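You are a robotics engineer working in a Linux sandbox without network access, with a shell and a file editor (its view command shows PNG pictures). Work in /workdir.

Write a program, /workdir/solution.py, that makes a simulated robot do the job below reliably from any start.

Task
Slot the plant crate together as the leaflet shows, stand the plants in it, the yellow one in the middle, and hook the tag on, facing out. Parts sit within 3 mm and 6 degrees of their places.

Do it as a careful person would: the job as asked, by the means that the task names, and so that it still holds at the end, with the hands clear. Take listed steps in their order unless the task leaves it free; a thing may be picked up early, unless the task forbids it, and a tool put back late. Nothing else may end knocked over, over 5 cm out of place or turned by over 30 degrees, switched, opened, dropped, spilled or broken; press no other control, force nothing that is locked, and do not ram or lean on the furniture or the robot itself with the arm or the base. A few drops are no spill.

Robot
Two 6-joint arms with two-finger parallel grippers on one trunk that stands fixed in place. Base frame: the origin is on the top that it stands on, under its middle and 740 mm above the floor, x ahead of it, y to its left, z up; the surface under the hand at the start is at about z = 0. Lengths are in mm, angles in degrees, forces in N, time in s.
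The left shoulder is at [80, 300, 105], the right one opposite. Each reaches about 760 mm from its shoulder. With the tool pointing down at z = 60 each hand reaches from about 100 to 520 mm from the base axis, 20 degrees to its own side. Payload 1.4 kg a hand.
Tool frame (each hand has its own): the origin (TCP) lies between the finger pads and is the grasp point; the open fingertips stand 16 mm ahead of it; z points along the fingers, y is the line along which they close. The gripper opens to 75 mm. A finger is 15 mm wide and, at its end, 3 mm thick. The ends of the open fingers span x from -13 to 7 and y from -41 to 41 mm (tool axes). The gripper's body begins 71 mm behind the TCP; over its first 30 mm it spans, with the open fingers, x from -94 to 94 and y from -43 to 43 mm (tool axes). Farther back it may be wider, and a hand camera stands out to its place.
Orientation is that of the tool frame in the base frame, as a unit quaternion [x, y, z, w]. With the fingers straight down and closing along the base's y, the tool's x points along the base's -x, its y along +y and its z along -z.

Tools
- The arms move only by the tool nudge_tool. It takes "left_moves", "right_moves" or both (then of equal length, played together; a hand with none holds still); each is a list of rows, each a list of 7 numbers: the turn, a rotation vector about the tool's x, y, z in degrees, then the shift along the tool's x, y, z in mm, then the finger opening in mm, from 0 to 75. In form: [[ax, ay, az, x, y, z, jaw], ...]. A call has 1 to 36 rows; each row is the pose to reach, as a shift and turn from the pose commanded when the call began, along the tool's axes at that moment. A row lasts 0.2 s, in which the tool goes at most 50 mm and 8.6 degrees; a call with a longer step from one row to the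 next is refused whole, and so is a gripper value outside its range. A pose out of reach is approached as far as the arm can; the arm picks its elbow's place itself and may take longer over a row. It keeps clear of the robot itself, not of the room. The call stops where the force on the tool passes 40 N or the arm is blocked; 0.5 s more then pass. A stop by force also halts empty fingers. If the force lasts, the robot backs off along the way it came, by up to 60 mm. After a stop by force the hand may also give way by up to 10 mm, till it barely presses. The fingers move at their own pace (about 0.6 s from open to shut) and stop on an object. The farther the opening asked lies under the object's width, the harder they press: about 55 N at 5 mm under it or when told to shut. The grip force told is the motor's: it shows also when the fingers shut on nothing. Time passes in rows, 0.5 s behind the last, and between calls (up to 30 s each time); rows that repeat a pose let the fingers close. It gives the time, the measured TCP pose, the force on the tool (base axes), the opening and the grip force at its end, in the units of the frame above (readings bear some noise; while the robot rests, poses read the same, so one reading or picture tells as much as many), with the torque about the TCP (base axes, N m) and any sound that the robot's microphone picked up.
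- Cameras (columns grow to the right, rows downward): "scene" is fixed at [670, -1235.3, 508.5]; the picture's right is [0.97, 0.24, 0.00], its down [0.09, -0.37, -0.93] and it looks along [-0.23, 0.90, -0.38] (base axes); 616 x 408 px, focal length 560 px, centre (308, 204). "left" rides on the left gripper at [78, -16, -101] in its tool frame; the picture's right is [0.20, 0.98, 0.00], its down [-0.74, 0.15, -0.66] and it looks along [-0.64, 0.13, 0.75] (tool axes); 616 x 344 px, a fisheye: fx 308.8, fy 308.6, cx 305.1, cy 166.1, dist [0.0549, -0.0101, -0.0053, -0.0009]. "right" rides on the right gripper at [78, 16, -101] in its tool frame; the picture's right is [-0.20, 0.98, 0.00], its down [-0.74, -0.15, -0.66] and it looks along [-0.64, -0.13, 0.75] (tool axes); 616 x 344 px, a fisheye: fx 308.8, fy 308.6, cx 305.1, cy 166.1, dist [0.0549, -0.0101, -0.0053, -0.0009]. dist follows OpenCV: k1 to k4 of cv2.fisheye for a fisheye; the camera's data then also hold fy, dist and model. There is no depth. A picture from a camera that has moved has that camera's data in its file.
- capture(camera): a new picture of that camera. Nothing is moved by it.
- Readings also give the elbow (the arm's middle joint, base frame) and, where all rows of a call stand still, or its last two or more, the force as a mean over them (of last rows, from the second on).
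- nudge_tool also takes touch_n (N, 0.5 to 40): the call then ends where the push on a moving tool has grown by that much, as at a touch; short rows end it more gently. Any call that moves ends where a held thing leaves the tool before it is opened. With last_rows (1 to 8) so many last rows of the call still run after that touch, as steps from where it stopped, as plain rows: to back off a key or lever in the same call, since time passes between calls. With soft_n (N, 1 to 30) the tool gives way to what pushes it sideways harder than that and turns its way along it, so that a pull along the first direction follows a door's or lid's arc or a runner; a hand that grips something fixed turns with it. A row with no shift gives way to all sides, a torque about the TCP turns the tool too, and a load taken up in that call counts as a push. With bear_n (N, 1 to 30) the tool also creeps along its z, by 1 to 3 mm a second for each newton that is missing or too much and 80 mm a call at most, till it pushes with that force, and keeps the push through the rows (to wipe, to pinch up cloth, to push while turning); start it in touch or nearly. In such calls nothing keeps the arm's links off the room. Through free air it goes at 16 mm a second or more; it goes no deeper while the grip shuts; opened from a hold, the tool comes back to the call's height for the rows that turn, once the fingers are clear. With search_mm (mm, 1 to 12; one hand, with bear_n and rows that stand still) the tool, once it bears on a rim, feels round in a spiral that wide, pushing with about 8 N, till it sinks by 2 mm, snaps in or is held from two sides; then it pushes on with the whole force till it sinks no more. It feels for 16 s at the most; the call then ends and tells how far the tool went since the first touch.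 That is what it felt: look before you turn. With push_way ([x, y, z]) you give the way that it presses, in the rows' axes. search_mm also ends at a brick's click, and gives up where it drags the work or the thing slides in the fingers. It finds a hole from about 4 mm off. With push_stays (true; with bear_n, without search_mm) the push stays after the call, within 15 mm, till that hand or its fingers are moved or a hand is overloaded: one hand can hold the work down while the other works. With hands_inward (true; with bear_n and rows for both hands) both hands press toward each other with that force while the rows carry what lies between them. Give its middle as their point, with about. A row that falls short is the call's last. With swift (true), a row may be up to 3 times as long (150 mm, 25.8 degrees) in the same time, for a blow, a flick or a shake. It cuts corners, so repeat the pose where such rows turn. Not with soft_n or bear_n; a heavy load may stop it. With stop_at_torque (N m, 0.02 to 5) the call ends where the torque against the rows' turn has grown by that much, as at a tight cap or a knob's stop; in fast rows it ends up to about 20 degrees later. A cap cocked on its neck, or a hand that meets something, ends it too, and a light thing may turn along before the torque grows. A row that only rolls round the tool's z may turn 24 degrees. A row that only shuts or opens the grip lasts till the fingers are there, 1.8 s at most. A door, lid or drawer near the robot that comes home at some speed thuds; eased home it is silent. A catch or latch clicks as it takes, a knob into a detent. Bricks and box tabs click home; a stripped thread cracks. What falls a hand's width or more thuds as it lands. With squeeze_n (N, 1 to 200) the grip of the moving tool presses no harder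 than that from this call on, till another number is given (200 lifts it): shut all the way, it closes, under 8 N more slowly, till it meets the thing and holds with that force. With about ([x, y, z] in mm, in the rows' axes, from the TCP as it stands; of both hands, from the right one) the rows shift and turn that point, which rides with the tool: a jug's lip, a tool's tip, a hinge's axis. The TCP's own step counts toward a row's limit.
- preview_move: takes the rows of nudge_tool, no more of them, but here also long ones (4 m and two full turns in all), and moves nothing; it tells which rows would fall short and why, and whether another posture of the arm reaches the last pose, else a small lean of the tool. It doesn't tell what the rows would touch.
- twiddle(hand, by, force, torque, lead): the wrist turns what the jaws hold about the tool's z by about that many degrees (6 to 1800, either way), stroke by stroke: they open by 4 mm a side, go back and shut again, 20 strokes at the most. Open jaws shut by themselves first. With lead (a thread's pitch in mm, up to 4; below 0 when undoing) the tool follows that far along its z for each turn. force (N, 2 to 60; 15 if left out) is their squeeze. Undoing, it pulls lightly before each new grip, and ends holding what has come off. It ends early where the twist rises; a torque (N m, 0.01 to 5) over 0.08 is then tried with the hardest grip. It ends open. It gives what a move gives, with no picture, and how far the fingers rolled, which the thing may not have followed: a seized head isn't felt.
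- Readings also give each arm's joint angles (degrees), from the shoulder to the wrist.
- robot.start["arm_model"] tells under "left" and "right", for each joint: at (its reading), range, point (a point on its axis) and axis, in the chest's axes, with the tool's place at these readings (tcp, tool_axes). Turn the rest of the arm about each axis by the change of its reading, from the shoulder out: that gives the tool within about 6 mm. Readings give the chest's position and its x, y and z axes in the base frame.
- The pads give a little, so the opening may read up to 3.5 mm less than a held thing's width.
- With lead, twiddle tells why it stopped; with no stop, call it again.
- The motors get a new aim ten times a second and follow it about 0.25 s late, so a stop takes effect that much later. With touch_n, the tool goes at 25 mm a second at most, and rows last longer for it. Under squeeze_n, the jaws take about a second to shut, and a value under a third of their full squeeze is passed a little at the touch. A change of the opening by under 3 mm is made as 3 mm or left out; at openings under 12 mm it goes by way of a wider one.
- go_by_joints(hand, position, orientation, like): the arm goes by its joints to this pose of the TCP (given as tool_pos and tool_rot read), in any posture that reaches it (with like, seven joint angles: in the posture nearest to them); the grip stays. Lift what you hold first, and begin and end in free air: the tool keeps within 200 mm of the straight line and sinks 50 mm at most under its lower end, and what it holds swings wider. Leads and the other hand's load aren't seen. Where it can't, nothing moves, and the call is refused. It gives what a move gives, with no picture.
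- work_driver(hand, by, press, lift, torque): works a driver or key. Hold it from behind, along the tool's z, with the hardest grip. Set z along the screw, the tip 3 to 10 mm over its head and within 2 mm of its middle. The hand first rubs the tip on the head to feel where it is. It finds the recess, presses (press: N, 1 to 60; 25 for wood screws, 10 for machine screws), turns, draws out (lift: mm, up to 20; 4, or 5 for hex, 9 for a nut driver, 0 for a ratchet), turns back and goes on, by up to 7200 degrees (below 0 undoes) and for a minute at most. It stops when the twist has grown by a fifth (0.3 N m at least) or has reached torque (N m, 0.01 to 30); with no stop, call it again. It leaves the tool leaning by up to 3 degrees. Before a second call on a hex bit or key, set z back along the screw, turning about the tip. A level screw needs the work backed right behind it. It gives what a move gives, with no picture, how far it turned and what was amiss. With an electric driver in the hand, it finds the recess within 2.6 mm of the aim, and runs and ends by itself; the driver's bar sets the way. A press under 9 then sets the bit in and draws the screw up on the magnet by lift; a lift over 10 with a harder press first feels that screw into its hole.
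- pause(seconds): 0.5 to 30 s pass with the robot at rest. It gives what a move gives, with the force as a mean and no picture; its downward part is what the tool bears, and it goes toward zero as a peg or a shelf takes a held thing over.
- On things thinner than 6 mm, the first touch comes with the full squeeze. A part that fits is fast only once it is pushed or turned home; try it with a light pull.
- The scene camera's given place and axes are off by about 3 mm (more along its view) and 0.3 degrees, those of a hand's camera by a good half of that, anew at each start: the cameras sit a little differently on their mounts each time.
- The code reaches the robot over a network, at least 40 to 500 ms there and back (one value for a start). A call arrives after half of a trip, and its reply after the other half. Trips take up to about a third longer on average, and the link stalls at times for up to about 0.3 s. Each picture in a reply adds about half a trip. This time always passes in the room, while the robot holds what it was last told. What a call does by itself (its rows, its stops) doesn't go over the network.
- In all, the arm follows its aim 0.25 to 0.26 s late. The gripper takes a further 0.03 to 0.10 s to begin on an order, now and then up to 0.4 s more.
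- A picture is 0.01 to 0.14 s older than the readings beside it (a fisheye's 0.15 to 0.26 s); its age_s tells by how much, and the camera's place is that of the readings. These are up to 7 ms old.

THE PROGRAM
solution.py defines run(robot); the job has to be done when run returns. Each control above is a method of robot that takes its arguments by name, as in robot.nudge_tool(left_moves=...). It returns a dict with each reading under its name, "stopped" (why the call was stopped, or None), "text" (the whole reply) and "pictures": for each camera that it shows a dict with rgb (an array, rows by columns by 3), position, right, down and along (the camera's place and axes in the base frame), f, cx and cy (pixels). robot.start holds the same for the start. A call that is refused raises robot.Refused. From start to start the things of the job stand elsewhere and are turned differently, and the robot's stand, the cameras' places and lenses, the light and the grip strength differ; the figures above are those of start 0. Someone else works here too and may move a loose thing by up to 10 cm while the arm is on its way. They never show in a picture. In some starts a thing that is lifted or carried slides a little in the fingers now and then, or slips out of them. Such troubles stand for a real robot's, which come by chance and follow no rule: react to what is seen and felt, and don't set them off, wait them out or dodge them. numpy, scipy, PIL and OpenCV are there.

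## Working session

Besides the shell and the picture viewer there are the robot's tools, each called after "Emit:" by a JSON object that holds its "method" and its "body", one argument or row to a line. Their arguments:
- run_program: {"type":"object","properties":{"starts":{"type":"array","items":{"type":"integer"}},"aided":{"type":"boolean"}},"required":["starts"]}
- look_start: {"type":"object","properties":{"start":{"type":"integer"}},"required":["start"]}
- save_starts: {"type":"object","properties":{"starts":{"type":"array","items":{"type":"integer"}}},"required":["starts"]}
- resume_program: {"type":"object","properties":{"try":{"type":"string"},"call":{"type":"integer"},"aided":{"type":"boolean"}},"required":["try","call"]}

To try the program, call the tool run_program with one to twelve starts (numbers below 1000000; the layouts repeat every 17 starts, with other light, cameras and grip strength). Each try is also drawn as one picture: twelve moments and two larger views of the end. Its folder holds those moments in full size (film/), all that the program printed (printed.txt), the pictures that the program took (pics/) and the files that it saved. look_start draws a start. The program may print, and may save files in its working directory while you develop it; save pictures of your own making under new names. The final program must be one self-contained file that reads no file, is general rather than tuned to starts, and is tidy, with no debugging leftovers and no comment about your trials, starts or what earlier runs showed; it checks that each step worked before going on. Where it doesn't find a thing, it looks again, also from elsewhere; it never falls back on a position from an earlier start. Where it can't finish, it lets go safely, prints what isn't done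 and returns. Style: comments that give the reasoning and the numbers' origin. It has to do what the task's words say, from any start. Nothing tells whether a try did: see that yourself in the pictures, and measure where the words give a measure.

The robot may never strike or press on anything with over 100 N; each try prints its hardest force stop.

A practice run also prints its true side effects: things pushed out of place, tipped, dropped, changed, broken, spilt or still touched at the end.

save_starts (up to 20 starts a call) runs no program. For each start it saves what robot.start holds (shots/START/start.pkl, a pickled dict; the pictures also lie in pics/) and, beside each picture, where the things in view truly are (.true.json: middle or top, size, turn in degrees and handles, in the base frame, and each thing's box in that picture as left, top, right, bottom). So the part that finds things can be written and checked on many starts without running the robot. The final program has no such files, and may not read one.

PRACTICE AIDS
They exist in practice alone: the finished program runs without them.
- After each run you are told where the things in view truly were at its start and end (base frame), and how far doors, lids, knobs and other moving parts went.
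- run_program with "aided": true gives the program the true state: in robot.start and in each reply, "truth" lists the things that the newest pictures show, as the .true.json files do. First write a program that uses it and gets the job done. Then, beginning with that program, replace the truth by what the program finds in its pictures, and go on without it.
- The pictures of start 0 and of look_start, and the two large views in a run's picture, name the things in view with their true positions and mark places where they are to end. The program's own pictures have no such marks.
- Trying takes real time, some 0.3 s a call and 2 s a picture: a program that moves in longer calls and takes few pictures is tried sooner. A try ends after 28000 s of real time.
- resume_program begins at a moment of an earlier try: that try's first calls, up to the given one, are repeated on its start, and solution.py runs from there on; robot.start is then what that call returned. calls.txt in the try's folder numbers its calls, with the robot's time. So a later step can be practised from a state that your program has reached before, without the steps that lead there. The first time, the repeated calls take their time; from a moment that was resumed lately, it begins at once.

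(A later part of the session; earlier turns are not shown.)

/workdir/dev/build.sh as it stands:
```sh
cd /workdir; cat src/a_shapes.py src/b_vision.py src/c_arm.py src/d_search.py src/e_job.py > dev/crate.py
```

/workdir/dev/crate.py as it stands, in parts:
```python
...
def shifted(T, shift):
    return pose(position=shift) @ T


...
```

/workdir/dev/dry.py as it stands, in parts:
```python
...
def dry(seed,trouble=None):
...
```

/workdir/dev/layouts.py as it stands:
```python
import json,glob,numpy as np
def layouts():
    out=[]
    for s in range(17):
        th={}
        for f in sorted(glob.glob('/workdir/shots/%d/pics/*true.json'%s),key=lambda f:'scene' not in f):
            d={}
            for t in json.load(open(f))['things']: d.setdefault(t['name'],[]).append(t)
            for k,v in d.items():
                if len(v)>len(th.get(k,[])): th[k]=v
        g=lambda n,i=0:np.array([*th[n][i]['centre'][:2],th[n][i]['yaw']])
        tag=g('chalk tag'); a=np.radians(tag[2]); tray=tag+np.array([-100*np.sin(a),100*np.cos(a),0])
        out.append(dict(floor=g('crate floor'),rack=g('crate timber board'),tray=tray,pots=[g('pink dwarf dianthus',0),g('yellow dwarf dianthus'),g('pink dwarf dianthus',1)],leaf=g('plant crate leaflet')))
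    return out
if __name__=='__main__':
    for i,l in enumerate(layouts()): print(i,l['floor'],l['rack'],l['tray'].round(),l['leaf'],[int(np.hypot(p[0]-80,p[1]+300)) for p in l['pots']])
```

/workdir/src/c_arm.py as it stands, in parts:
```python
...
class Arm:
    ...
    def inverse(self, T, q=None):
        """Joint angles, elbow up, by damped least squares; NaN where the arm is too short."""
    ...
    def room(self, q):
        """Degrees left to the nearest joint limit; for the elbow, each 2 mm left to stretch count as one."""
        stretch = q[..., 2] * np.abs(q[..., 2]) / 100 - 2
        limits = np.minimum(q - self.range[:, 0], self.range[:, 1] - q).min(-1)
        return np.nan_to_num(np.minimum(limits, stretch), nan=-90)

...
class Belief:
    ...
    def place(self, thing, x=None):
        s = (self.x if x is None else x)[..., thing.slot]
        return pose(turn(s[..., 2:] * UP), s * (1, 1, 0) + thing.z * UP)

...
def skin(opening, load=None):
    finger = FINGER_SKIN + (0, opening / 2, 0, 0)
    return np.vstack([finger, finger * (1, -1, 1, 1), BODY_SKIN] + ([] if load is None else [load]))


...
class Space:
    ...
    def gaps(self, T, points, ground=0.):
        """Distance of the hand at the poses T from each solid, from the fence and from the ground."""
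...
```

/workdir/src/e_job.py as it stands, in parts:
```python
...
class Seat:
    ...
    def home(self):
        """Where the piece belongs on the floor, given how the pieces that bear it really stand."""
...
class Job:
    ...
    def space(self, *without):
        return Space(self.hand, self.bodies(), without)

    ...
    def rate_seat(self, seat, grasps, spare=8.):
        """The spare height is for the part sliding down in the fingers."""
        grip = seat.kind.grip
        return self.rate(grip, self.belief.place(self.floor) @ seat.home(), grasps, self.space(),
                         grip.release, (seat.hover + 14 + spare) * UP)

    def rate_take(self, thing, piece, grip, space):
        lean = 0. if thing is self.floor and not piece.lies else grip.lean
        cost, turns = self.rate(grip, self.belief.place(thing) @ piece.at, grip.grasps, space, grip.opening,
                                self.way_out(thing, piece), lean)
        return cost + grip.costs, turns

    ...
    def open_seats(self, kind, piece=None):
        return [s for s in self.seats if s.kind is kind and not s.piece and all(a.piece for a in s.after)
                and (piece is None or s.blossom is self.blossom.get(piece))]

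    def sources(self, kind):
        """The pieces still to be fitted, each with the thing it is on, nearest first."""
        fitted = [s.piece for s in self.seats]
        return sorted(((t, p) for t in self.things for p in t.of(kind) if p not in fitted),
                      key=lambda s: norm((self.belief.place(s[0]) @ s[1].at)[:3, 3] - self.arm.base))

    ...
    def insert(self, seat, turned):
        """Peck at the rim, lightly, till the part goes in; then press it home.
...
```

```bash
cd /workdir && cat src/a_shapes.py
```

```text
"""Slot the plant crate together, stand the plants in it and hook the tag on.

The right arm does all of it; the left one stays where it is, clear of the leaflet.
The joint readings are degrees off while the joinery has 0.75 mm of play, so every
fit is made by the hand camera: outlines of the kit's parts are matched to the
picture, and a Kalman filter keeps the arm's errors, the places of the things and
the seat of the held part in the fingers.  Lengths are in mm, angles in degrees.
"""
import collections
import contextlib
import copy
import functools
import itertools
from dataclasses import dataclass, replace

import cv2
import numpy as np
from scipy.linalg import block_diag
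from scipy.optimize import least_squares
from scipy.spatial import ConvexHull, cKDTree
from scipy.spatial.transform import Rotation


class Retry(Exception):
    """The step at hand has to be planned anew."""


class Moved(Retry):
    """A thing is not where the map has it."""

    def __init__(self, thing):
        super().__init__('the %s is not where it was' % thing.name)
        self.thing = thing


class GiveUp(Exception):
    """The job cannot be finished."""


# ---------------------------------------------------------------- poses (4 x 4)

inv = np.linalg.inv
norm = np.linalg.norm
UP = np.array([0., 0., 1.])


def pose(rotation=np.eye(3), position=(0, 0, 0)):
    position = np.asarray(position, float)
    T = np.zeros(np.broadcast_shapes(rotation.shape[:-2], position.shape[:-1]) + (4, 4))
    T[..., :3, :3], T[..., :3, 3], T[..., 3, 3] = rotation, position, 1
    return T


def turn(vector):
    vector = np.asarray(vector, float)
    matrices = Rotation.from_rotvec(vector.reshape(-1, 3), degrees=True).as_matrix()
    return matrices.reshape(vector.shape + (3,))


def turn_of(T):
    vectors = Rotation.from_matrix(T[..., :3, :3].reshape(-1, 3, 3)).as_rotvec(degrees=True)
    return vectors.reshape(T.shape[:-2] + (3,))


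def twist(v):
    """Pose from a shift and a rotation vector."""
    return pose(turn(v[..., 3:]), v[..., :3])


def untwist(T):
    return np.concatenate([T[..., :3, 3], turn_of(T)], -1)


def flat(x=0., y=0., yaw=0., z=0.):
    return pose(turn([0, 0, yaw]), (x, y, z))


def yaw_of(T):
    return np.degrees(np.arctan2(T[1, 0], T[0, 0]))


def shifted(T, shift):
    return pose(position=shift) @ T


def backed(T, distance):
    """The tool pose drawn back along its fingers."""
    return T @ flat(z=-distance)


def aim(position, heading, tilt):
    """Tool pose that closes level, its fingers tilted from straight down toward the heading."""
    return pose(turn([0, 0, heading]) @ turn([0, -tilt, 0]) @ np.diag([-1., 1, -1]), position)


def apply(T, points):
    return np.asarray(points) @ np.swapaxes(T[..., :3, :3], -1, -2) + T[..., None, :3, 3]


def unit(v):
    return v / (norm(v, axis=-1, keepdims=True) + 1e-12)


# ---------------------------------------------------------------- the kit
# All sizes were measured on the kit with the hand camera.

class Shape:
    """Edge samples to match in pictures, boxes that hide edges, and solids to keep clear of."""

    def __init__(self, is_round=False):
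        self.points, self.tangents, self.bevels = np.zeros((3, 0, 3))
        self.line, self.weight = np.zeros(0, int), np.zeros(0)
        self.boxes, self.solids, self.is_round = [], [], is_round

    def add(self, points, tangents, weight=1., bevel=(0, 0, 0)):
        """The bevel leads from the axis of a rounded edge out to where a sharp one would be."""
        self.points = np.vstack([self.points, points])
        self.tangents = np.vstack([self.tangents, tangents])
        self.bevels = np.vstack([self.bevels, np.tile(bevel, (len(points), 1))])
        self.line = np.r_[self.line, np.full(len(points), self.line.max(initial=0) + 1)]
        self.weight = np.r_[self.weight, np.full(len(points), weight)]

    def edge(self, a, b, weight=1., count=None, bevel=(0, 0, 0)):
        a, b = np.array(a, float), np.array(b, float)
        length = norm(b - a)
        count = count or max(3, round(length / (1.5 if length < 30 else 3)))
        end = min(1 / length, .2)  # corners are blurred in the picture
        along = end + (1 - 2 * end) * (np.arange(count) + .5) / count
        self.add(a + along[:, None] * (b - a), np.tile(unit(b - a), (count, 1)), weight, bevel)

    def loop(self, corners, z, weight=1., count=None):
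        for a, b in zip(corners, np.roll(corners, -1, 0)):
            self.edge((*a, z), (*b, z), weight, count)

    def prism(self, corners, low, high, weight=1., count=None):
        self.loop(corners, low, weight, count)
        self.loop(corners, high, weight, count)
        for corner in corners:
            self.edge((*corner, low), (*corner, high), weight)

    def arc(self, x, z, radius, first=0, last=354, count=60):
        a = np.radians(np.linspace(first, last, count))
        self.add(np.c_[x + radius * np.cos(a), radius * np.sin(a), np.full(count, z)],
                 np.c_[-np.sin(a), np.cos(a), np.zeros(count)])

    def box(self, x0, x1, y0, y1, z0, z1):
        self.boxes.append([[x0, y0, z0], [x1, y1, z1]])

    def solid(self, x, y, length, width, low, high, radius=0.):
        self.solids.append([x, y, (low + high) / 2, length / 2, width / 2, (high - low) / 2, radius])

    def block(self, x, y, length, width, low, high, weight=1.):
        self.prism(rectangle(x, y, length, width), low, high, weight)
        self.box(x - length / 2, x + length / 2, y - width / 2, y + width / 2, low, high)
        self.solid(x, y, length, width, low, high)

    def skin(self):
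        """Points (x, y, z, radius) that stand for the shape while it is carried."""
        x, y, z, dx, dy, dz, radius = self.solids[0]
        if self.is_round:
            plan = [(radius * np.cos(a), radius * np.sin(a)) for a in np.arange(8) * np.pi / 4]
        else:
            plan = itertools.product(np.linspace(-dx, dx, 2 + int(dx / 15)), (-dy, dy))
        return np.array([(x + a, y + b, z + c, 0) for a, b in plan for c in (-dz, 0, dz)])


def rectangle(x, y, length, width):
    return np.array([(-1, -1), (1, -1), (1, 1), (-1, 1)]) * (length / 2, width / 2) + (x, y)


FLOOR_TOP, BOARD_TOP = 20., 8.
MORTISES = [(112, 45, 180), (112, -45, 90), (-112, 45, -90), (-112, -45, 0)]  # x, y, post's yaw
POT_HOLES, POT_HOLE_BOTTOM = (-66, 66, 0), 8.
POST_HEIGHT, TENON, SLAT_HEIGHT = 58., 11., 50.
GROOVE_OFFSET = -2.5  # of a groove's middle from the post's, toward the outside of the crate
TAG_ON_STAND = flat(0, -100, 0, 48)


def floor_shape():
    s = Shape()
    s.block(0, 0, 252, 118, 0, FLOOR_TOP, .3)  # rounded and pale like the table: counts less
    for x, y, _ in MORTISES:
        s.loop(rectangle(x, y, 14.5, 14.5), FLOOR_TOP, count=8)
    for x in POT_HOLES:
        s.arc(x, FLOOR_TOP, 22)
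    return s


def post_shape():
    """Origin in the middle of the shoulder; the grooves, 7.5 wide and 6 deep, open to +x and +y."""
    s = Shape()
    h, e, a, b = 11.9, 5.9, GROOVE_OFFSET - 3.75, GROOVE_OFFSET + 3.75
    s.prism(np.array([(-h, -h), (h, -h), (h, a), (e, a), (e, b), (h, b),
                      (h, h), (b, h), (b, e), (a, e), (a, h), (-h, h)]), 0, POST_HEIGHT, count=6)
    for plan in (-h, h, -h, a), (-h, a, -h, h), (-h, e, -h, e), (b, h, b, h):
        s.box(*plan, 0, POST_HEIGHT)
    s.loop(rectangle(0, 0, 13, 13), -TENON, count=8)
    for corner in rectangle(0, 0, 13, 13):
        s.edge((*corner, -TENON), (*corner, 0))
    s.box(-6.5, 6.5, -6.5, 6.5, -TENON, 1)
    s.solid(0, 0, 24, 24, -TENON, POST_HEIGHT)
    return s


def slat_shape(length):
    """Origin in the middle of the lower edge; the long edges are rounded, the ends cut square."""
    s = Shape()
    x, r = length / 2, 1.3
    for side in -1, 1:
        for z, out in (0, -r), (SLAT_HEIGHT, r):
            s.edge((-x, 3 * side, z), (x, 3 * side, z), bevel=(0, r * side, out))
            s.edge((x * side, -2.5, z), (x * side, 2.5, z), count=6)
        for y in -3, 3:
            s.edge((x * side, y, r), (x * side, y, SLAT_HEIGHT - r))
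    s.box(-x, x, -3, 3, 0, SLAT_HEIGHT)
    s.solid(0, 0, length, 6, 0, SLAT_HEIGHT)
    return s


@functools.cache
def pot_shape(far=200., high=150.):
    """Origin under the pot; the outline is the one seen from (-far, 0, high)."""
    s = Shape(is_round=True)
    # The flanks lie where the sight lines touch the cone and the band that tops it.
    cone, band = np.degrees(np.arccos(np.clip([-(19 + .145 * high) / far, -26.4 / far], -.95, .95)))
    for side in 1, -1:
        s.edge(turn([0, 0, side * cone]) @ (19, 0, 0), turn([0, 0, side * cone]) @ (23.9, 0, 34), count=20)
        s.edge(turn([0, 0, side * band]) @ (26.4, 0, 38), turn([0, 0, side * band]) @ (26.4, 0, 50), count=6)
    s.arc(0, 0, 19, *((cone + 8, 352 - cone, 20) if high > -10 else (0, 351, 40)))
    s.arc(0, 38, 26.4, band + 5, 355 - band, 24)
    if high < 60:
        s.arc(0, 50, 26.4, band + 5, 355 - band, 24)
    else:  # from above the rim shows against the soil, and at its sides
        s.arc(0, 50, 23.3, 95, 265, 30)
        s.arc(0, 50, 26.4, 70, band, 6)
        s.arc(0, 50, 26.4, 360 - band, 290, 6)
        share = (38 - s.points[:, 2:]) / (high - s.points[:, 2:])
        under_band = norm((s.points + share * ((-far, 0, high) - s.points))[:, :2], axis=1) < 26.9
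        s.weight[under_band & (s.points[:, 2] < 37)] = 0
    for top in 10, 24:
        s.box(0, 12, -16 - .145 * top, 16 + .145 * top, top - 9, 50)
    s.box(0, 12, -24, 24, 36, 49)
    s.box(-15, 15, -22, 22, 55, 90)  # the flowers
    s.solid(0, 0, 0, 0, 0, 91, 26.5)
    return s


def tag_shape():
    """Origin under the middle of the hook's bridge; the writing faces -y."""
    s = Shape()
    s.loop(np.array([(-25, -7), (25, -7), (25, -4), (12, -4),
                     (12, 7), (-12, 7), (-12, -4), (-25, -4)]), 3, count=8)
    for y, width, low in (-5.5, 50, -31), (5.5, 24, -12):  # the plate and the hook's leg
        s.loop(rectangle(0, y, width, 3), low, count=8)
        for corner in rectangle(0, y, width, 3):
            s.edge((*corner, low), (*corner, 3))
        s.box(-width / 2, width / 2, y - 1.5, y + 1.5, low, 3)
    s.box(-12, 12, -7, 7, 0, 3)
    s.solid(0, 0, 50, 14, -31, 3)
    return s


POST_SOCKETS = [flat(x, -110, yaw, 20) for x, yaw in ((-78, 0), (-26, 90), (26, 90), (78, 0))]
LONG_HOLDERS = [flat(0, y, 0, BOARD_TOP) for y in (60, 120)]
END_HOLDERS = [flat(x, -20, 0, BOARD_TOP) for x in (-58, 58)]


def rack_shape():
    """The board that holds the timber."""
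    s = Shape()
    s.block(0, 0, 240, 300, 0, BOARD_TOP, .4)
    s.block(0, -110, 210, 40, BOARD_TOP, 20, .5)
    for holders, length in (LONG_HOLDERS, 140), (END_HOLDERS, 50):
        for holder, side in itertools.product(holders, (-7.6, 7.6)):
            s.block(holder[0, 3], holder[1, 3] + side, length, 8.2, BOARD_TOP, 19.5, .3)
    return s


def tray_shape():
    """The board that holds the plants, with the tag's stand."""
    s = Shape()
    s.block(0, 0, 240, 300, 0, BOARD_TOP, .4)
    s.block(*TAG_ON_STAND[:2, 3], 80, 6, BOARD_TOP, TAG_ON_STAND[2, 3])
    return s


@dataclass(eq=False)
class Grip:
    """One way of holding a part."""
    width: float    # between the fingers
    opening: float  # of the fingers on the way in
    release: float  # of the fingers when letting go
    squeeze: float  # N
    run_in: float   # the fingers are clear of the part this far back along the tool
    turns: list     # that leave the part looking the same
    choices: list   # (tool pose on the part, cost)
    lean: float = 0.   # the fingers may tip the part about its lower edge by this much as they shut
    brush: float = 0.  # so much of the fingertips may touch things

    def __post_init__(self):
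        self.grasps, self.costs = (np.array(column) for column in zip(*self.choices))


@dataclass(eq=False)
class Kind:
    """How one kind of part is taken and fitted."""
    name: str
    shape: Shape
    grip: Grip
    lift: float   # the part is free of its holder this far up
    rims: tuple   # the part meets a rim of its seat this far above home
    foot: float   # height on the part of the face that meets the rim
    play: tuple   # at the rim: along x, along y, and half the length that has to go in
    doubt: tuple  # how far the camera may misjudge x, y and yaw
    slack: tuple  # how far the part may stray in its seat: shift and turn


def choices(x, z, headings, tilts, best):
    """The camera sees most of the work at the best tilt, so others cost a little."""
    return [(aim((x, 0, z), h, t), abs(t - best) / 10) for h in headings for t in tilts]


def yaws(step):
    return [flat(yaw=yaw) for yaw in range(0, 360, step)]


POST = Kind('post', post_shape(),
            Grip(24, 44, 38, 200, 45, yaws(360), choices(0, 44, (0, 90, 180, 270), range(5, 50, 5), 15)),
            25, (TENON,), -TENON, (.75, .75, 0), (.6, .3, 0), (.6, .6, .1, .15, .15, 2))
# A holder lets a slat lean by 5 degrees.  A long one is taken so near its end that the camera sees that.
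LONG = Kind('long slat', slat_shape(210),
            Grip(6, 30, 22, 200, 35, yaws(180), choices(-62, 42, (0,), range(0, 40, 5), 15), lean=3.5),
            22, (POST_HEIGHT,), 0, (1, .75, 105), (.8, .3, .2), (.7, .6, .1, .7, .05, .25))
END = Kind('end slat', slat_shape(76),
           Grip(6, 30, 20, 200, 40, yaws(180), choices(0, 42, (0,), range(5, 65, 5), 15), lean=3.5),
           25, (POST_HEIGHT,), 0, (1, .75, 38), (.8, .3, .3), (.7, .6, .1, .7, .1, .6))
# A plant is taken by the band under its rim, and gently.  The farthest ones need the fingertips,
# and so flat a hand that it has to stay high to clear the board.
POT = Kind('plant', pot_shape(),
           Grip(53, 75, 62, 10, 70, yaws(15),
                [(backed(aim((-3, 0, 55 - t / 9 + high), 0, t), short), abs(t - 20) / 10 + short + 4 * high)
                 for t in (*range(10, 50, 5), *range(50, 66, 3))
                 for short, high in ((0, 0), (6, 0), (10, 0), (6, 4), (10, 4))[:2 if t < 59 else 5]]),
           25, (12,), 0, (2.5, 2.5, 0), (1, 1, 0), (1.5, 1.5, .3, .7, .7, .01))
# The tag is held by the fingertips, as one of them has to pass between the slat and the flowers.
TAG = Kind('tag', tag_shape(),
           Grip(14, 34, 20, 15, 35, yaws(360),
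                [(backed(T, 8) @ flat(x=x), cost + x / 2) for x in (0, 5)
                 for T, cost in choices(0, 0, (0, 180), np.arange(20, 56, 2.5), 25)]),
           42, (31, 12), -12, (2, 1, 12), (.5, .5, .5), (1.5, .7, .2, 1.5, .3, 1.5))


class Piece:
    """A shape and its pose on the thing that bears it."""

    def __init__(self, shape, at=np.eye(4), kind=None):
        self.shape, self.kind = shape, kind
        self.settle(at)

    def settle(self, at):
        self.at = self.rest = at

    @property
    def lies(self):
        return self.at[2, 2] < .7

    def likely(self):
        """Where it was seen last, but standing as gravity makes it."""
        stray = inv(self.rest) @ self.at
        return self.rest @ flat(*np.clip(stray[:2, 3], -3, 3), yaw_of(stray))


class Thing:
    """Pieces that stand level and move together; slot is their place in the filter's state."""

    def __init__(self, name, slot, pieces):
        self.name, self.slot, self.pieces = name, slot, pieces
        self.z, self.known = 0., False

    def of(self, kind):
        return [p for p in self.pieces if p.kind is kind]

    @property
    def ample(self):
        """So many edge samples tell the thing from a chance match."""
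        return 40 if self.pieces[0].kind else 100
```

```bash
cd /workdir && cat src/c_arm.py
```

```text
# ---------------------------------------------------------------- the arm

JOINTS = [0, 1, 3, 4, 5, 6]  # the third of the seven readings belongs to no joint


class Arm:
    """Kinematics of the right arm; every method also takes stacks of joint angles or poses."""

    def __init__(self, start):
        model = start['arm_model']['right']
        chest = pose(np.array(start['chest axes'], float).T, start['chest position'])
        self.at, self.range = np.array(model['at'])[JOINTS], np.array(model['range'])[JOINTS]
        self.points = apply(chest, np.array(model['point'])[JOINTS])
        self.axes = unit(np.array(model['axis'])[JOINTS] @ chest[:3, :3].T)
        self.cross = np.array([np.cross(np.eye(3), axis) for axis in self.axes])
        self.tool = chest @ pose(Rotation.from_matrix(np.array(model['tool_axes']).T).as_matrix(), model['tcp'])
        self.base = self.points[0] * (1, 1, 0)

    def links(self, q):
        a = np.radians(q - self.at)[..., None, None]
        R = np.eye(3) + np.sin(a) * self.cross + (1 - np.cos(a)) * (self.cross @ self.cross)
        M = pose(R, self.points - (R @ self.points[..., None])[..., 0])
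        for i in range(1, 6):
            M[..., i, :, :] = M[..., i - 1, :, :] @ M[..., i, :, :]
        return M

    def forward(self, q):
        return self.links(q)[..., 5, :, :] @ self.tool

    def inverse(self, T, q=None):
        """Joint angles, elbow up, by damped least squares; NaN where the arm is too short."""
        if q is None:
            wrist = (T @ (-45, 0, -165, 1))[..., :3] - self.base  # where the last two axes meet
            bearing = np.degrees(np.arctan2(wrist[..., 1], wrist[..., 0]))
            roll = (bearing - np.degrees(np.arctan2(-T[..., 0, 1], T[..., 1, 1])) + 180) % 360 - 180
            q = np.stack(np.broadcast_arrays(bearing, 10, 95, 55, 90, roll), -1)
        q = np.broadcast_to(q, T.shape[:-2] + (6,))
        for _ in range(30):
            M = self.links(q)
            tool = M[..., 5, :, :] @ self.tool
            error = np.concatenate([(T - tool)[..., :3, 3], 200 * np.radians(turn_of(T @ inv(tool)))], -1)
            if np.abs(error).max() < .01:
                break
            axes = (M[..., :3, :3] @ self.axes[..., None])[..., 0]
            points = (M[..., :3, :3] @ self.points[..., None])[..., 0] + M[..., :3, 3]
            J = np.concatenate([np.cross(axes, tool[..., None, :3, 3] - points), 200 * axes], -1)
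            step = np.degrees(np.linalg.solve(J @ np.swapaxes(J, -1, -2) + 10 * np.eye(6), J @ error[..., None]))[..., 0]
            q = q + step / np.maximum(1, np.abs(step).max(-1, keepdims=True) / 25)
        return np.where(np.abs(error).max(-1, keepdims=True) < .1, q, np.nan)

    def room(self, q):
        """Degrees left to the nearest joint limit; for the elbow, each 2 mm left to stretch count as one."""
        stretch = q[..., 2] * np.abs(q[..., 2]) / 100 - 2
        limits = np.minimum(q - self.range[:, 0], self.range[:, 1] - q).min(-1)
        return np.nan_to_num(np.minimum(limits, stretch), nan=-90)

    def bearing(self, point):
        x, y = (point - self.base)[:2]
        return np.degrees(np.arctan2(y, x))

    def around(self, bearing, radius, z):
        return self.base + turn([0, 0, bearing]) @ (radius, 0, z)


class Belief:
    """Kalman filter over everything that the readings get wrong or do not tell."""
    OFFSET = slice(0, 6)   # true minus read joint angles; drifts slowly with the posture
    SLOP = slice(6, 12)    # backlash and reading noise; new after every move
    MOUNT = slice(12, 18)  # the camera on its bracket
    GRIP = slice(18, 24)   # the held part in the fingers, in tool axes
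    THINGS = 24            # then x, y and yaw of each thing

    def __init__(self, arm, q, things):
        self.arm, self.q, self.grasp = arm, q, np.eye(4)
        self.x = np.zeros(self.THINGS + 3 * things)
        self.P = np.eye(len(self.x))
        # The first joint's offset only turns the whole map, so it can stay near zero.
        self.reset(self.OFFSET, 0, (.2, 1.5, 1.5, 2.5, 3, 3))
        self.reset(self.MOUNT, 0, (1.3, 1.3, 1.8, .15, .15, .15))
        self.moved(q)

    def reset(self, slot, value, spread):
        self.x[slot], self.P[slot, :], self.P[:, slot] = value, 0, 0
        self.loosen(slot, spread)

    def loosen(self, slot, spread):
        self.P[slot, slot] += np.diag(np.square(spread))

    def moved(self, q):
        way = np.abs(q - self.q)
        self.loosen(self.OFFSET, np.sqrt(np.r_[.0005 * way[0], np.full(5, .0025 * way[1:].sum())]))
        self.reset(self.SLOP, 0, (.15, .1, .1, .15, .15, .15))
        self.q = q

    @property
    def offset(self):
        return self.x[self.OFFSET]

    def tool(self, x=None):
        x = self.x if x is None else x
        return self.arm.forward(self.q + x[..., self.OFFSET] + x[..., self.SLOP])

    def camera(self, x=None):
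        x = self.x if x is None else x
        return self.tool(x) @ CAMERA @ twist(x[..., self.MOUNT])

    def in_hand(self, x=None):
        x = self.x if x is None else x
        return twist(x[..., self.GRIP]) @ self.grasp

    def place(self, thing, x=None):
        s = (self.x if x is None else x)[..., thing.slot]
        return pose(turn(s[..., 2:] * UP), s * (1, 1, 0) + thing.z * UP)

    def expect(self, where):
        """Pose in the camera frame of what lies at where(x), its slope in x, and its covariance."""
        states = self.x + .01 * np.vstack([np.zeros(len(self.x)), np.eye(len(self.x))])
        T = inv(self.camera(states)) @ where(states)
        slope = untwist(inv(T[0]) @ T[1:]).T / .01
        return T[0], slope, slope @ self.P @ slope.T + np.diag(np.square([.05] * 3 + [.03] * 3))

    def update(self, expected, slope, spread, match):
        gain = self.P @ slope.T @ inv(spread)
        self.x = self.x + gain @ untwist(inv(expected) @ match.T)
        self.P = self.P - gain @ (spread - match.covariance) @ gain.T
        self.P = (self.P + self.P.T) / 2


class Hand:
    """Moves the right hand.  Poses given to it are true ones; the command is kept in read terms."""
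    # Enough to take up the friction and backlash of the joints that a descent leaves still.
    # Sideways, the swings of the first and the fifth joint nearly cancel at the fingers.
    DITHER = np.array([-.9, 0, 0, 0, -1.5, -1.5])

    def __init__(self, robot, things):
        self.robot, self.arm = robot, Arm(robot.start)
        self.belief = Belief(self.arm, self.arm.at, things)
        self.note(robot.start)
        self.command, self.jaw = self.belief.q, self.width
        self.lag = np.zeros(6)  # command minus joint angles at the end of an eased approach
        self.shunned = []  # poses that have led to trouble

    def note(self, reply):
        read = pose(Rotation.from_quat(reply['right_tool_rot']).as_matrix(), reply['right_tool_pos'])
        self.belief.moved(self.refined(read, np.array(reply['right_joint angles'])[JOINTS]))
        self.width = reply['right_width']

    def refined(self, read, q):
        """Poses are read more finely than joint angles."""
        better = self.arm.inverse(read, q)
        return q if np.isnan(better).any() else better

    def look(self):
        """A picture is older than its readings, so it only counts once the soft arm has stopped swinging."""
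        for _ in range(4):
            view = View(self.robot.capture(camera='right')['pictures']['right'], self.width)
            before, self.belief.q = self.belief.q, self.refined(view.read_pose @ inv(CAMERA), self.belief.q)
            if norm((self.arm.forward(self.belief.q) - self.arm.forward(before))[:3, 3]) < 1.3:
                break
            self.note(self.robot.pause(seconds=1))
        return view

    def joints(self, T):
        """Readings at which the tool truly is at T."""
        q = self.arm.inverse(T) - self.belief.offset
        if np.isnan(q).any():
            self.balk(T.reshape(-1, 4, 4)[-1], 'a pose is out of reach')
        return q

    def balk(self, T, why):
        self.shunned.append(T)
        raise Retry(why)

    def play(self, path, jaw=None, **options):
        """One row for each set of joint angles, and one more so that the arm is at rest for a picture."""
        goal = self.arm.forward(path[-1] + self.belief.offset)
        if (self.arm.room(np.array(path)) < -2).any():
            self.balk(goal, 'a pose is out of reach')
        self.jaw = self.jaw if jaw is None else jaw
        path = list(path) + [path[-1]]
        for first in range(0, len(path), 36):
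            part = np.array(path[first:first + 36])
            steps = untwist(inv(self.arm.forward(self.command)) @ self.arm.forward(part))
            rows = np.c_[steps[:, 3:], steps[:, :3], np.full(len(part), self.jaw)]
            try:
                reply = self.robot.nudge_tool(right_moves=rows.tolist(), **options)
            except self.robot.Refused as why:
                self.balk(goal, 'a move was refused: %s' % why)
            self.note(reply)
            if reply['stopped'] or 'out of reach' in reply['text']:
                self.command = self.belief.q  # the command stays about where the tool got to
                if 'left the tool' in reply['text']:
                    raise Retry('a part has slipped')
                self.balk(goal, reply['stopped'] or 'a row fell short')
            self.command = part[-1]

    def rows(self, knots, pace=35.):
        """Joint angles along straight runs from the command through the knots, pace mm a row at most."""
        path, last = [], self.command
        for knot in knots:
            fine = self.arm.forward(np.linspace(last, knot, 21))
            steps = untwist(inv(fine[:-1]) @ fine[1:])
            count = 20 * max(norm(steps[:, :3], axis=1).max() / pace, norm(steps[:, 3:], axis=1).max() / 7.5)
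            path += list(np.linspace(last, knot, int(count) + 2)[1:])
            last = knot
        return path

    def slide(self, shift, pace=8., **options):
        """Straight on by a true shift, whatever the command is ahead of the tool."""
        T = self.arm.forward(self.command + self.belief.offset)
        count = int(norm(shift) / pace) + 1
        self.play(self.joints(shifted(T, np.linspace(0, shift, count + 1)[1:])), **options)

    def line(self, T, away):
        """Joint angles from T + away to T; slow at the end, or the stretched arm swings by a centimetre."""
        far = norm(away)
        distances = np.r_[np.arange(far, 14, -7), np.arange(min(14, far), 0, -2), 0]
        return self.joints(shifted(T, distances[:, None] * unit(away)))

    def straight(self, T, rest=0):
        """To T, which is turned much as the tool is, and stay there for so many rows."""
        line = self.line(T, (self.arm.forward(self.command + self.belief.offset) - T)[:3, 3])
        self.play(self.rows(line) + rest * [line[-1]])

    def ease(self, T, away, lead=()):
        """Come in straight from T + away, each joint from the same side every time.

        The joints stick and slip by over a millimetre in small moves, but such an approach
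        ends at the same lag behind the command to about 0.3 mm, and the lag can be learnt.
        """
        line = self.line(T, away) + self.lag
        swing = [line[0] + share * self.DITHER for share in (0, 1, 1, .66, .33)]
        self.play(self.rows([*lead, line[0]], 20) + swing + list(line))

    def learn(self, reached, gain=1.):
        """Take the lag from the true pose in which the last eased approach ended."""
        self.lag = np.clip(self.lag + gain * (self.command - self.joints(reached) - self.lag), -2, 2)

    def set_jaw(self, opening, **options):
        self.play([self.command] * 2, opening, **options)

    def relax(self):
        """Take the spring out of the soft joints, so that nothing jumps when the fingers open."""
        self.play(self.rows([self.belief.q], 8))


# ---------------------------------------------------------------- keeping clear

# Points on a finger (x, y outward from the pad, z, radius), then the body, camera and wrist.
FINGER_SKIN = np.array([(x, y, z, 1) for z, plan in {
    15: ((5, 1), (-6, 1)), 0: ((5, 1), (4, 6), (-15, 1)), -15: ((5, 1), (4, 12), (-27, 1)),
    -30: ((5, 1), (4, 18), (-20, 10), (-41, 1)), -46: ((4, 1), (4, 25), (-30, 14), (-64, 2)),
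    -60: ((4, 25), (-45, 18), (-90, 4))}.items() for x, y in plan]
    + [(0, 3, 0, 3), (-2, 6, -15, 6), (-4, 9, -30, 9), (-8, 12, -46, 12)])  # balls inside, so no slat fits between
BODY_SKIN = np.array([(x, y, -86, 15) for x in (-10, -45, -80) for y in (-28, 28)]
                     + [(88, 18, -113, 24), (45, 10, -122, 12), (-45, 0, -125, 38), (-45, 0, -165, 42)], float)
# Solids (x, y, z, half sizes, radius): the arm's own column and shoulder, with the margin that the robot
# keeps from them, then the trunk's foot, neck and leaning pole.
TRUNK = [(60, -300, 75, 0, 0, 75, 64), (60, -300, 175, 0, 0, 25, 45), (5, 0, 22, 0, 0, 23, 50),
         (5, 0, 75, 0, 0, 30, 30)] + [(-20 * i, 0, 100 + 55 * i, 0, 0, 28, 28) for i in range(1, 6)]
CRUISE = 92.  # the lowest point of hand and load travels this high: over the posts, which are 78
OVER_PLANTS = 106.  # and this high among the plants, which stand 99 high on their board
CRAMPED = 35.  # the cost of a pose in which the hand has 2 mm of air on two sides
HOPELESS = 4 * CRAMPED
OWN_ROOM = 400.  # the hand starts within this radius of its base, so nothing tall stands there


def skin(opening, load=None):
    finger = FINGER_SKIN + (0, opening / 2, 0, 0)
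    return np.vstack([finger, finger * (1, -1, 1, 1), BODY_SKIN] + ([] if load is None else [load]))


def lowest(T, points):
    return (apply(T, points[:, :3])[..., 2] - points[:, 3]).min(-1)


class Space:
    """The solids on the table, inside a fence round the work: the leaflet stands just outside it."""

    def __init__(self, hand, bodies, without=()):
        self.arm = arm = hand.arm
        self.offset, self.shunned = hand.belief.offset, hand.shunned
        self.solids = [(np.eye(4), np.array(s, float)) for s in TRUNK]
        corners = [arm.around(a, OWN_ROOM, 0) for a in range(0, 360, 10)]
        for piece, T in bodies:
            corners += list(apply(T, piece.shape.skin()[:, :3]))
            if piece not in without:
                self.solids += [(inv(T), np.array(s)) for s in piece.shape.solids]
        self.fence = ConvexHull(np.array(corners)[:, :2]).equations

    def beyond(self, points):
        """How far the points lie outside the fence."""
        return (points[..., :2] @ self.fence[:, :2].T + self.fence[:, 2]).max(-1)

    def gaps(self, T, points, ground=0.):
        """Distance of the hand at the poses T from each solid, from the fence and from the ground."""
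        P, radius = apply(T, points[:, :3]).astype(np.float32), points[:, 3].astype(np.float32)
        gaps = []
        for back, s in self.solids:
            d = np.abs(apply(back.astype(np.float32), P) - s[:3].astype(np.float32)) - s[3:6].astype(np.float32)
            side = np.hypot(*np.maximum(d[..., :2], 0).T).T + np.minimum(d[..., :2].max(-1), 0) - s[6]
            gap = np.hypot(np.maximum(side, 0), np.maximum(d[..., 2], 0)) + np.minimum(np.maximum(side, d[..., 2]), 0)
            gaps.append((gap - radius).min(-1))
        # The leaflet leans back, so the fence may do so too.
        gaps.append((25 - self.beyond(P) + .25 * P[..., 2] - radius).min(-1))
        gaps.append((P[..., 2] - radius).min(-1) - ground)
        return np.stack(gaps, -1)

    def cost(self, T, points):
        """How cramped the poses T are, for the hand and for the joints; infinite where they fail."""
        room = self.arm.room(self.arm.inverse(T) - self.offset)
        cost = np.full(room.shape, np.inf)
        able = room > 0
        if able.any():
            room, gaps = room[able], self.gaps(T[able], points)
            # The solids are a little too large, so a slight overlap may yet pass.  The cost rises steeply
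            # before a pose fails, so that the one chosen still works when the map has shifted a little.
            least = gaps.min(-1)
            cost[able] = (np.maximum(15 - room, 0) ** 2 / 10 + (np.maximum(12 - gaps, 0) ** 2).sum(-1) / 10
                          + 25 * np.maximum(4 - room, 0) + np.where(least < -3, np.inf, 15 * np.maximum(2 - least, 0)))
            for bad in self.shunned:
                cost[able] += 25 * np.exp(-((untwist(inv(bad) @ T[able]) / np.repeat((50, 10), 3)) ** 2).sum(-1))
        return cost

    def above(self, T, points, height):
        """The nearest pose at that height; the wrist may only get there leaning outward, drawn in or unwound."""
        if lowest(T, points) >= height and self.arm.room(self.arm.inverse(T) - self.offset) > 2.5:
            return T
        bearing = self.arm.bearing(T[:3, 3])
        out, unwind = turn([0, 0, bearing]), turn_of(aim((0, 0, 0), bearing, 20) @ inv(T))
        ways = np.array(list(itertools.product(range(0, 35, 5), (0, 20, 45, 80, 130, 200), (0, 22))))
        best = np.inf, None
        for share in 0, .15, .3, .6, 1:
            poses = pose(turn(-ways[:, :1] * out[:, 1]) @ turn(share * unwind) @ T[:3, :3],
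                         T[:3, 3] - ways[:, 1:2] * out[:, 0])
            poses[:, 2, 3] += np.maximum(height - lowest(poses, points), 0) + ways[:, 2]
            cost = self.cost(poses, points) + ways @ (.3, .08, .08)
            if cost.min() < best[0]:
                best = cost.min(), poses[cost.argmin()]
            if best[0] < 2 * CRAMPED:
                break
        if best[1] is None:
            raise Retry('no way up to cruising height')
        return best[1]

    def route(self, start, end, points, rng, ground=0.):
        """Knots of a way in joint space: straight if that is clear, else the best of random detours."""
        ends = self.arm.forward(np.array([start, end]) + self.offset)
        tight = self.gaps(ends, points, ground)
        share = np.linspace(0, 1, 9)[1:, None]

        def cost(vias):
            knots = np.concatenate([np.tile(start, (len(vias), 1, 1)), vias, np.tile(end, (len(vias), 1, 1))], 1)
            q = (knots[:, :-1, None] * (1 - share) + knots[:, 1:, None] * share).reshape(len(vias), -1, 6)
            T = self.arm.forward(q + self.offset)
            # 18 mm of air are wanted, less only near an end that is tighter itself.
            distance = norm(T[..., None, :3, 3] - ends[:, :3, 3], axis=-1)[..., None]
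            wanted = np.minimum(18, (tight - 2 + .1 * distance).min(-2))
            short = np.maximum(wanted - self.gaps(T, points, ground), 0).max(-1)
            strain = (short ** 2).mean(1) + 10 * (np.maximum(1.5 - self.arm.room(q), 0) ** 2).mean(1)
            swing = norm(np.diff(knots, axis=1), axis=2).sum(1)
            length = distance[:, 0, 0, 0] + norm(np.diff(T[..., :3, 3], axis=1), axis=2).sum(1)
            return strain, strain + .01 * swing + .02 * length

        best = np.linspace(start, end, 4)[1:3]
        strain, least = cost(best[None])
        if strain[0] < .3:
            return [end]
        size = min(norm(end - start) / 40 + .3, 1.5) * np.array([5, 10, 10, 10, 8, 10])
        for scale in 1, 1, .7, .5, .3, .2:
            common = rng.normal(size=(24, 1, 6))
            vias = best + scale * size * (.8 * common + .6 * rng.normal(size=(24, 2, 6)))
            total = cost(vias)[1]
            if total.min() < least:
                best, least = vias[total.argmin()], total.min()
        return [*best, end]
```

```bash
cd /workdir && sh dev/build.sh && cat > /tmp/d1.py <<'EOF'
import sys; sys.path.insert(0,'/workdir/dev')
import dry, crate as C, numpy as np
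seed=int(sys.argv[1])
J=dry.dry(seed)
kind=next(s.kind for s in J.seats if not s.piece)
print(kind.name,[ (s.at[:2,3]) for s in J.open_seats(kind)])
G=kind.grip
for seat in J.open_seats(kind):
    print('put',seat.at[:2,3],J.rate_seat(seat,G.grasps)[0])
    for tn in G.turns:
        T=J.belief.place(J.floor)@seat.home()@tn@G.grasps
        print(' q',(J.arm.inverse(T)-J.belief.offset)[[0,3,-1]], 'room',J.arm.room(J.arm.inverse(T)-J.belief.offset))
        Tl=C.shifted(T,(seat.hover+22)*C.UP)
        print(' room lifted',J.arm.room(J.arm.inverse(Tl)-J.belief.offset))
        print(' gaps',J.space().gaps(T,C.skin(G.release)).min(-1))
for th,p in J.sources(kind):
    print('take',p.at[:3,3],J.rate_take(th,p,G,J.space(p))[0])
EOF
export OMP_NUM_THREADS=1; (python3 /tmp/d1.py 21 > /tmp/o21 & python3 /tmp/d1.py 41 > /tmp/o41; wait); cat /tmp/o21 /tmp/o41
```

```text
21 FAIL no grasp takes a long slat to its place floor [ 431. -273.  -67.] worst travel (14.3, 'long slat', 13, False) put (5, 'long slat') [] 0 cpu 3
long slat [array([ 0. , 47.5])]
put [ 0.  47.5] [inf inf inf inf inf inf inf inf]
 q [[  8.5  32.2  78.2  73.   88.7  73.7]
 [ 14.7  29.3  81.3  70.6 103.6  79.5]
 [ 23.   29.4  83.7  70.5 123.7  88.2]] room [15.  16.  16.8 17.4 17.8 18.  17.9 17.5]
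 room lifted [-6.1 -5.1 -4.2 -3.4 -2.9 -2.6 -2.5 -2.7]
 gaps [26.  25.6 25.4 25.2 24.3 21.7 19.1 16.6]
 q [[   3.8   34.8   74.2   74.5   88.7 -111. ]
 [  -1.7   41.4   62.    86.4   75.1 -117.3]
 [  -8.3   58.2   35.1  110.1   59.3 -128.4]] room [  7.    5.    3.    0.7  -3.2  -8.5 -14.6 -22.1]
 room lifted [ -8.4 -13.3 -19.3 -31.3 -90.  -90.  -90.  -90. ]
 gaps [26.  25.6 25.4 25.2 24.3 17.5  8.2  1.8]
take [  0. 120.   8.] [ 4.   3.4  3.   3.   4.1  4.8 13.   inf]
41 FAIL no grasp takes a end slat to its place floor [ 448. -334.  -26.] worst travel (15.9, 'post', 12, False) put (1, 'end slat') [] 0 cpu 4
end slat [array([114.5,   0. ])]
put [114.5   0. ] [inf inf inf inf inf inf inf inf inf inf inf inf]
 q [[  nan   nan   nan   nan   nan   nan]
 [-11.2  57.   32.5  85.4  71.5 -78.4]
 [-23.7  49.9  57.1  69.9  31.  -89.9]] room [-90.  -90.   -2.7   2.6   6.2   9.1  11.5  13.5  15.2  16.6  17.6  18.1]
 room lifted [-90.  -90.  -90.  -90.  -90.  -90.  -90.  -90.  -90.  -90.  -90.   -7.7]
 gaps [ 6.5  8.7 11.1 13.7 16.4 14.6 12.   9.6  7.4  5.8  3.5  1.4]
 q [[-12.8  60.4  26.2  94.5  95.8  99.2]
 [  nan   nan   nan   nan   nan   nan]
 [  nan   nan   nan   nan   nan   nan]] room [ -6.5 -90.  -90.  -90.  -90.  -90.  -90.  -90.  -90.  -90.  -90.  -90. ]
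 room lifted [-90. -90. -90. -90. -90. -90. -90. -90. -90. -90. -90. -90.]
 gaps [ 6.5  8.7 11.1 13.7 16.4 14.6 12.   9.6  7.4  5.8  3.5  1.4]
take [-58. -20.   8.] [ 1.   0.5  0.   0.5  1.   1.5  2.   2.5  3.   3.6 44.6  inf]
```

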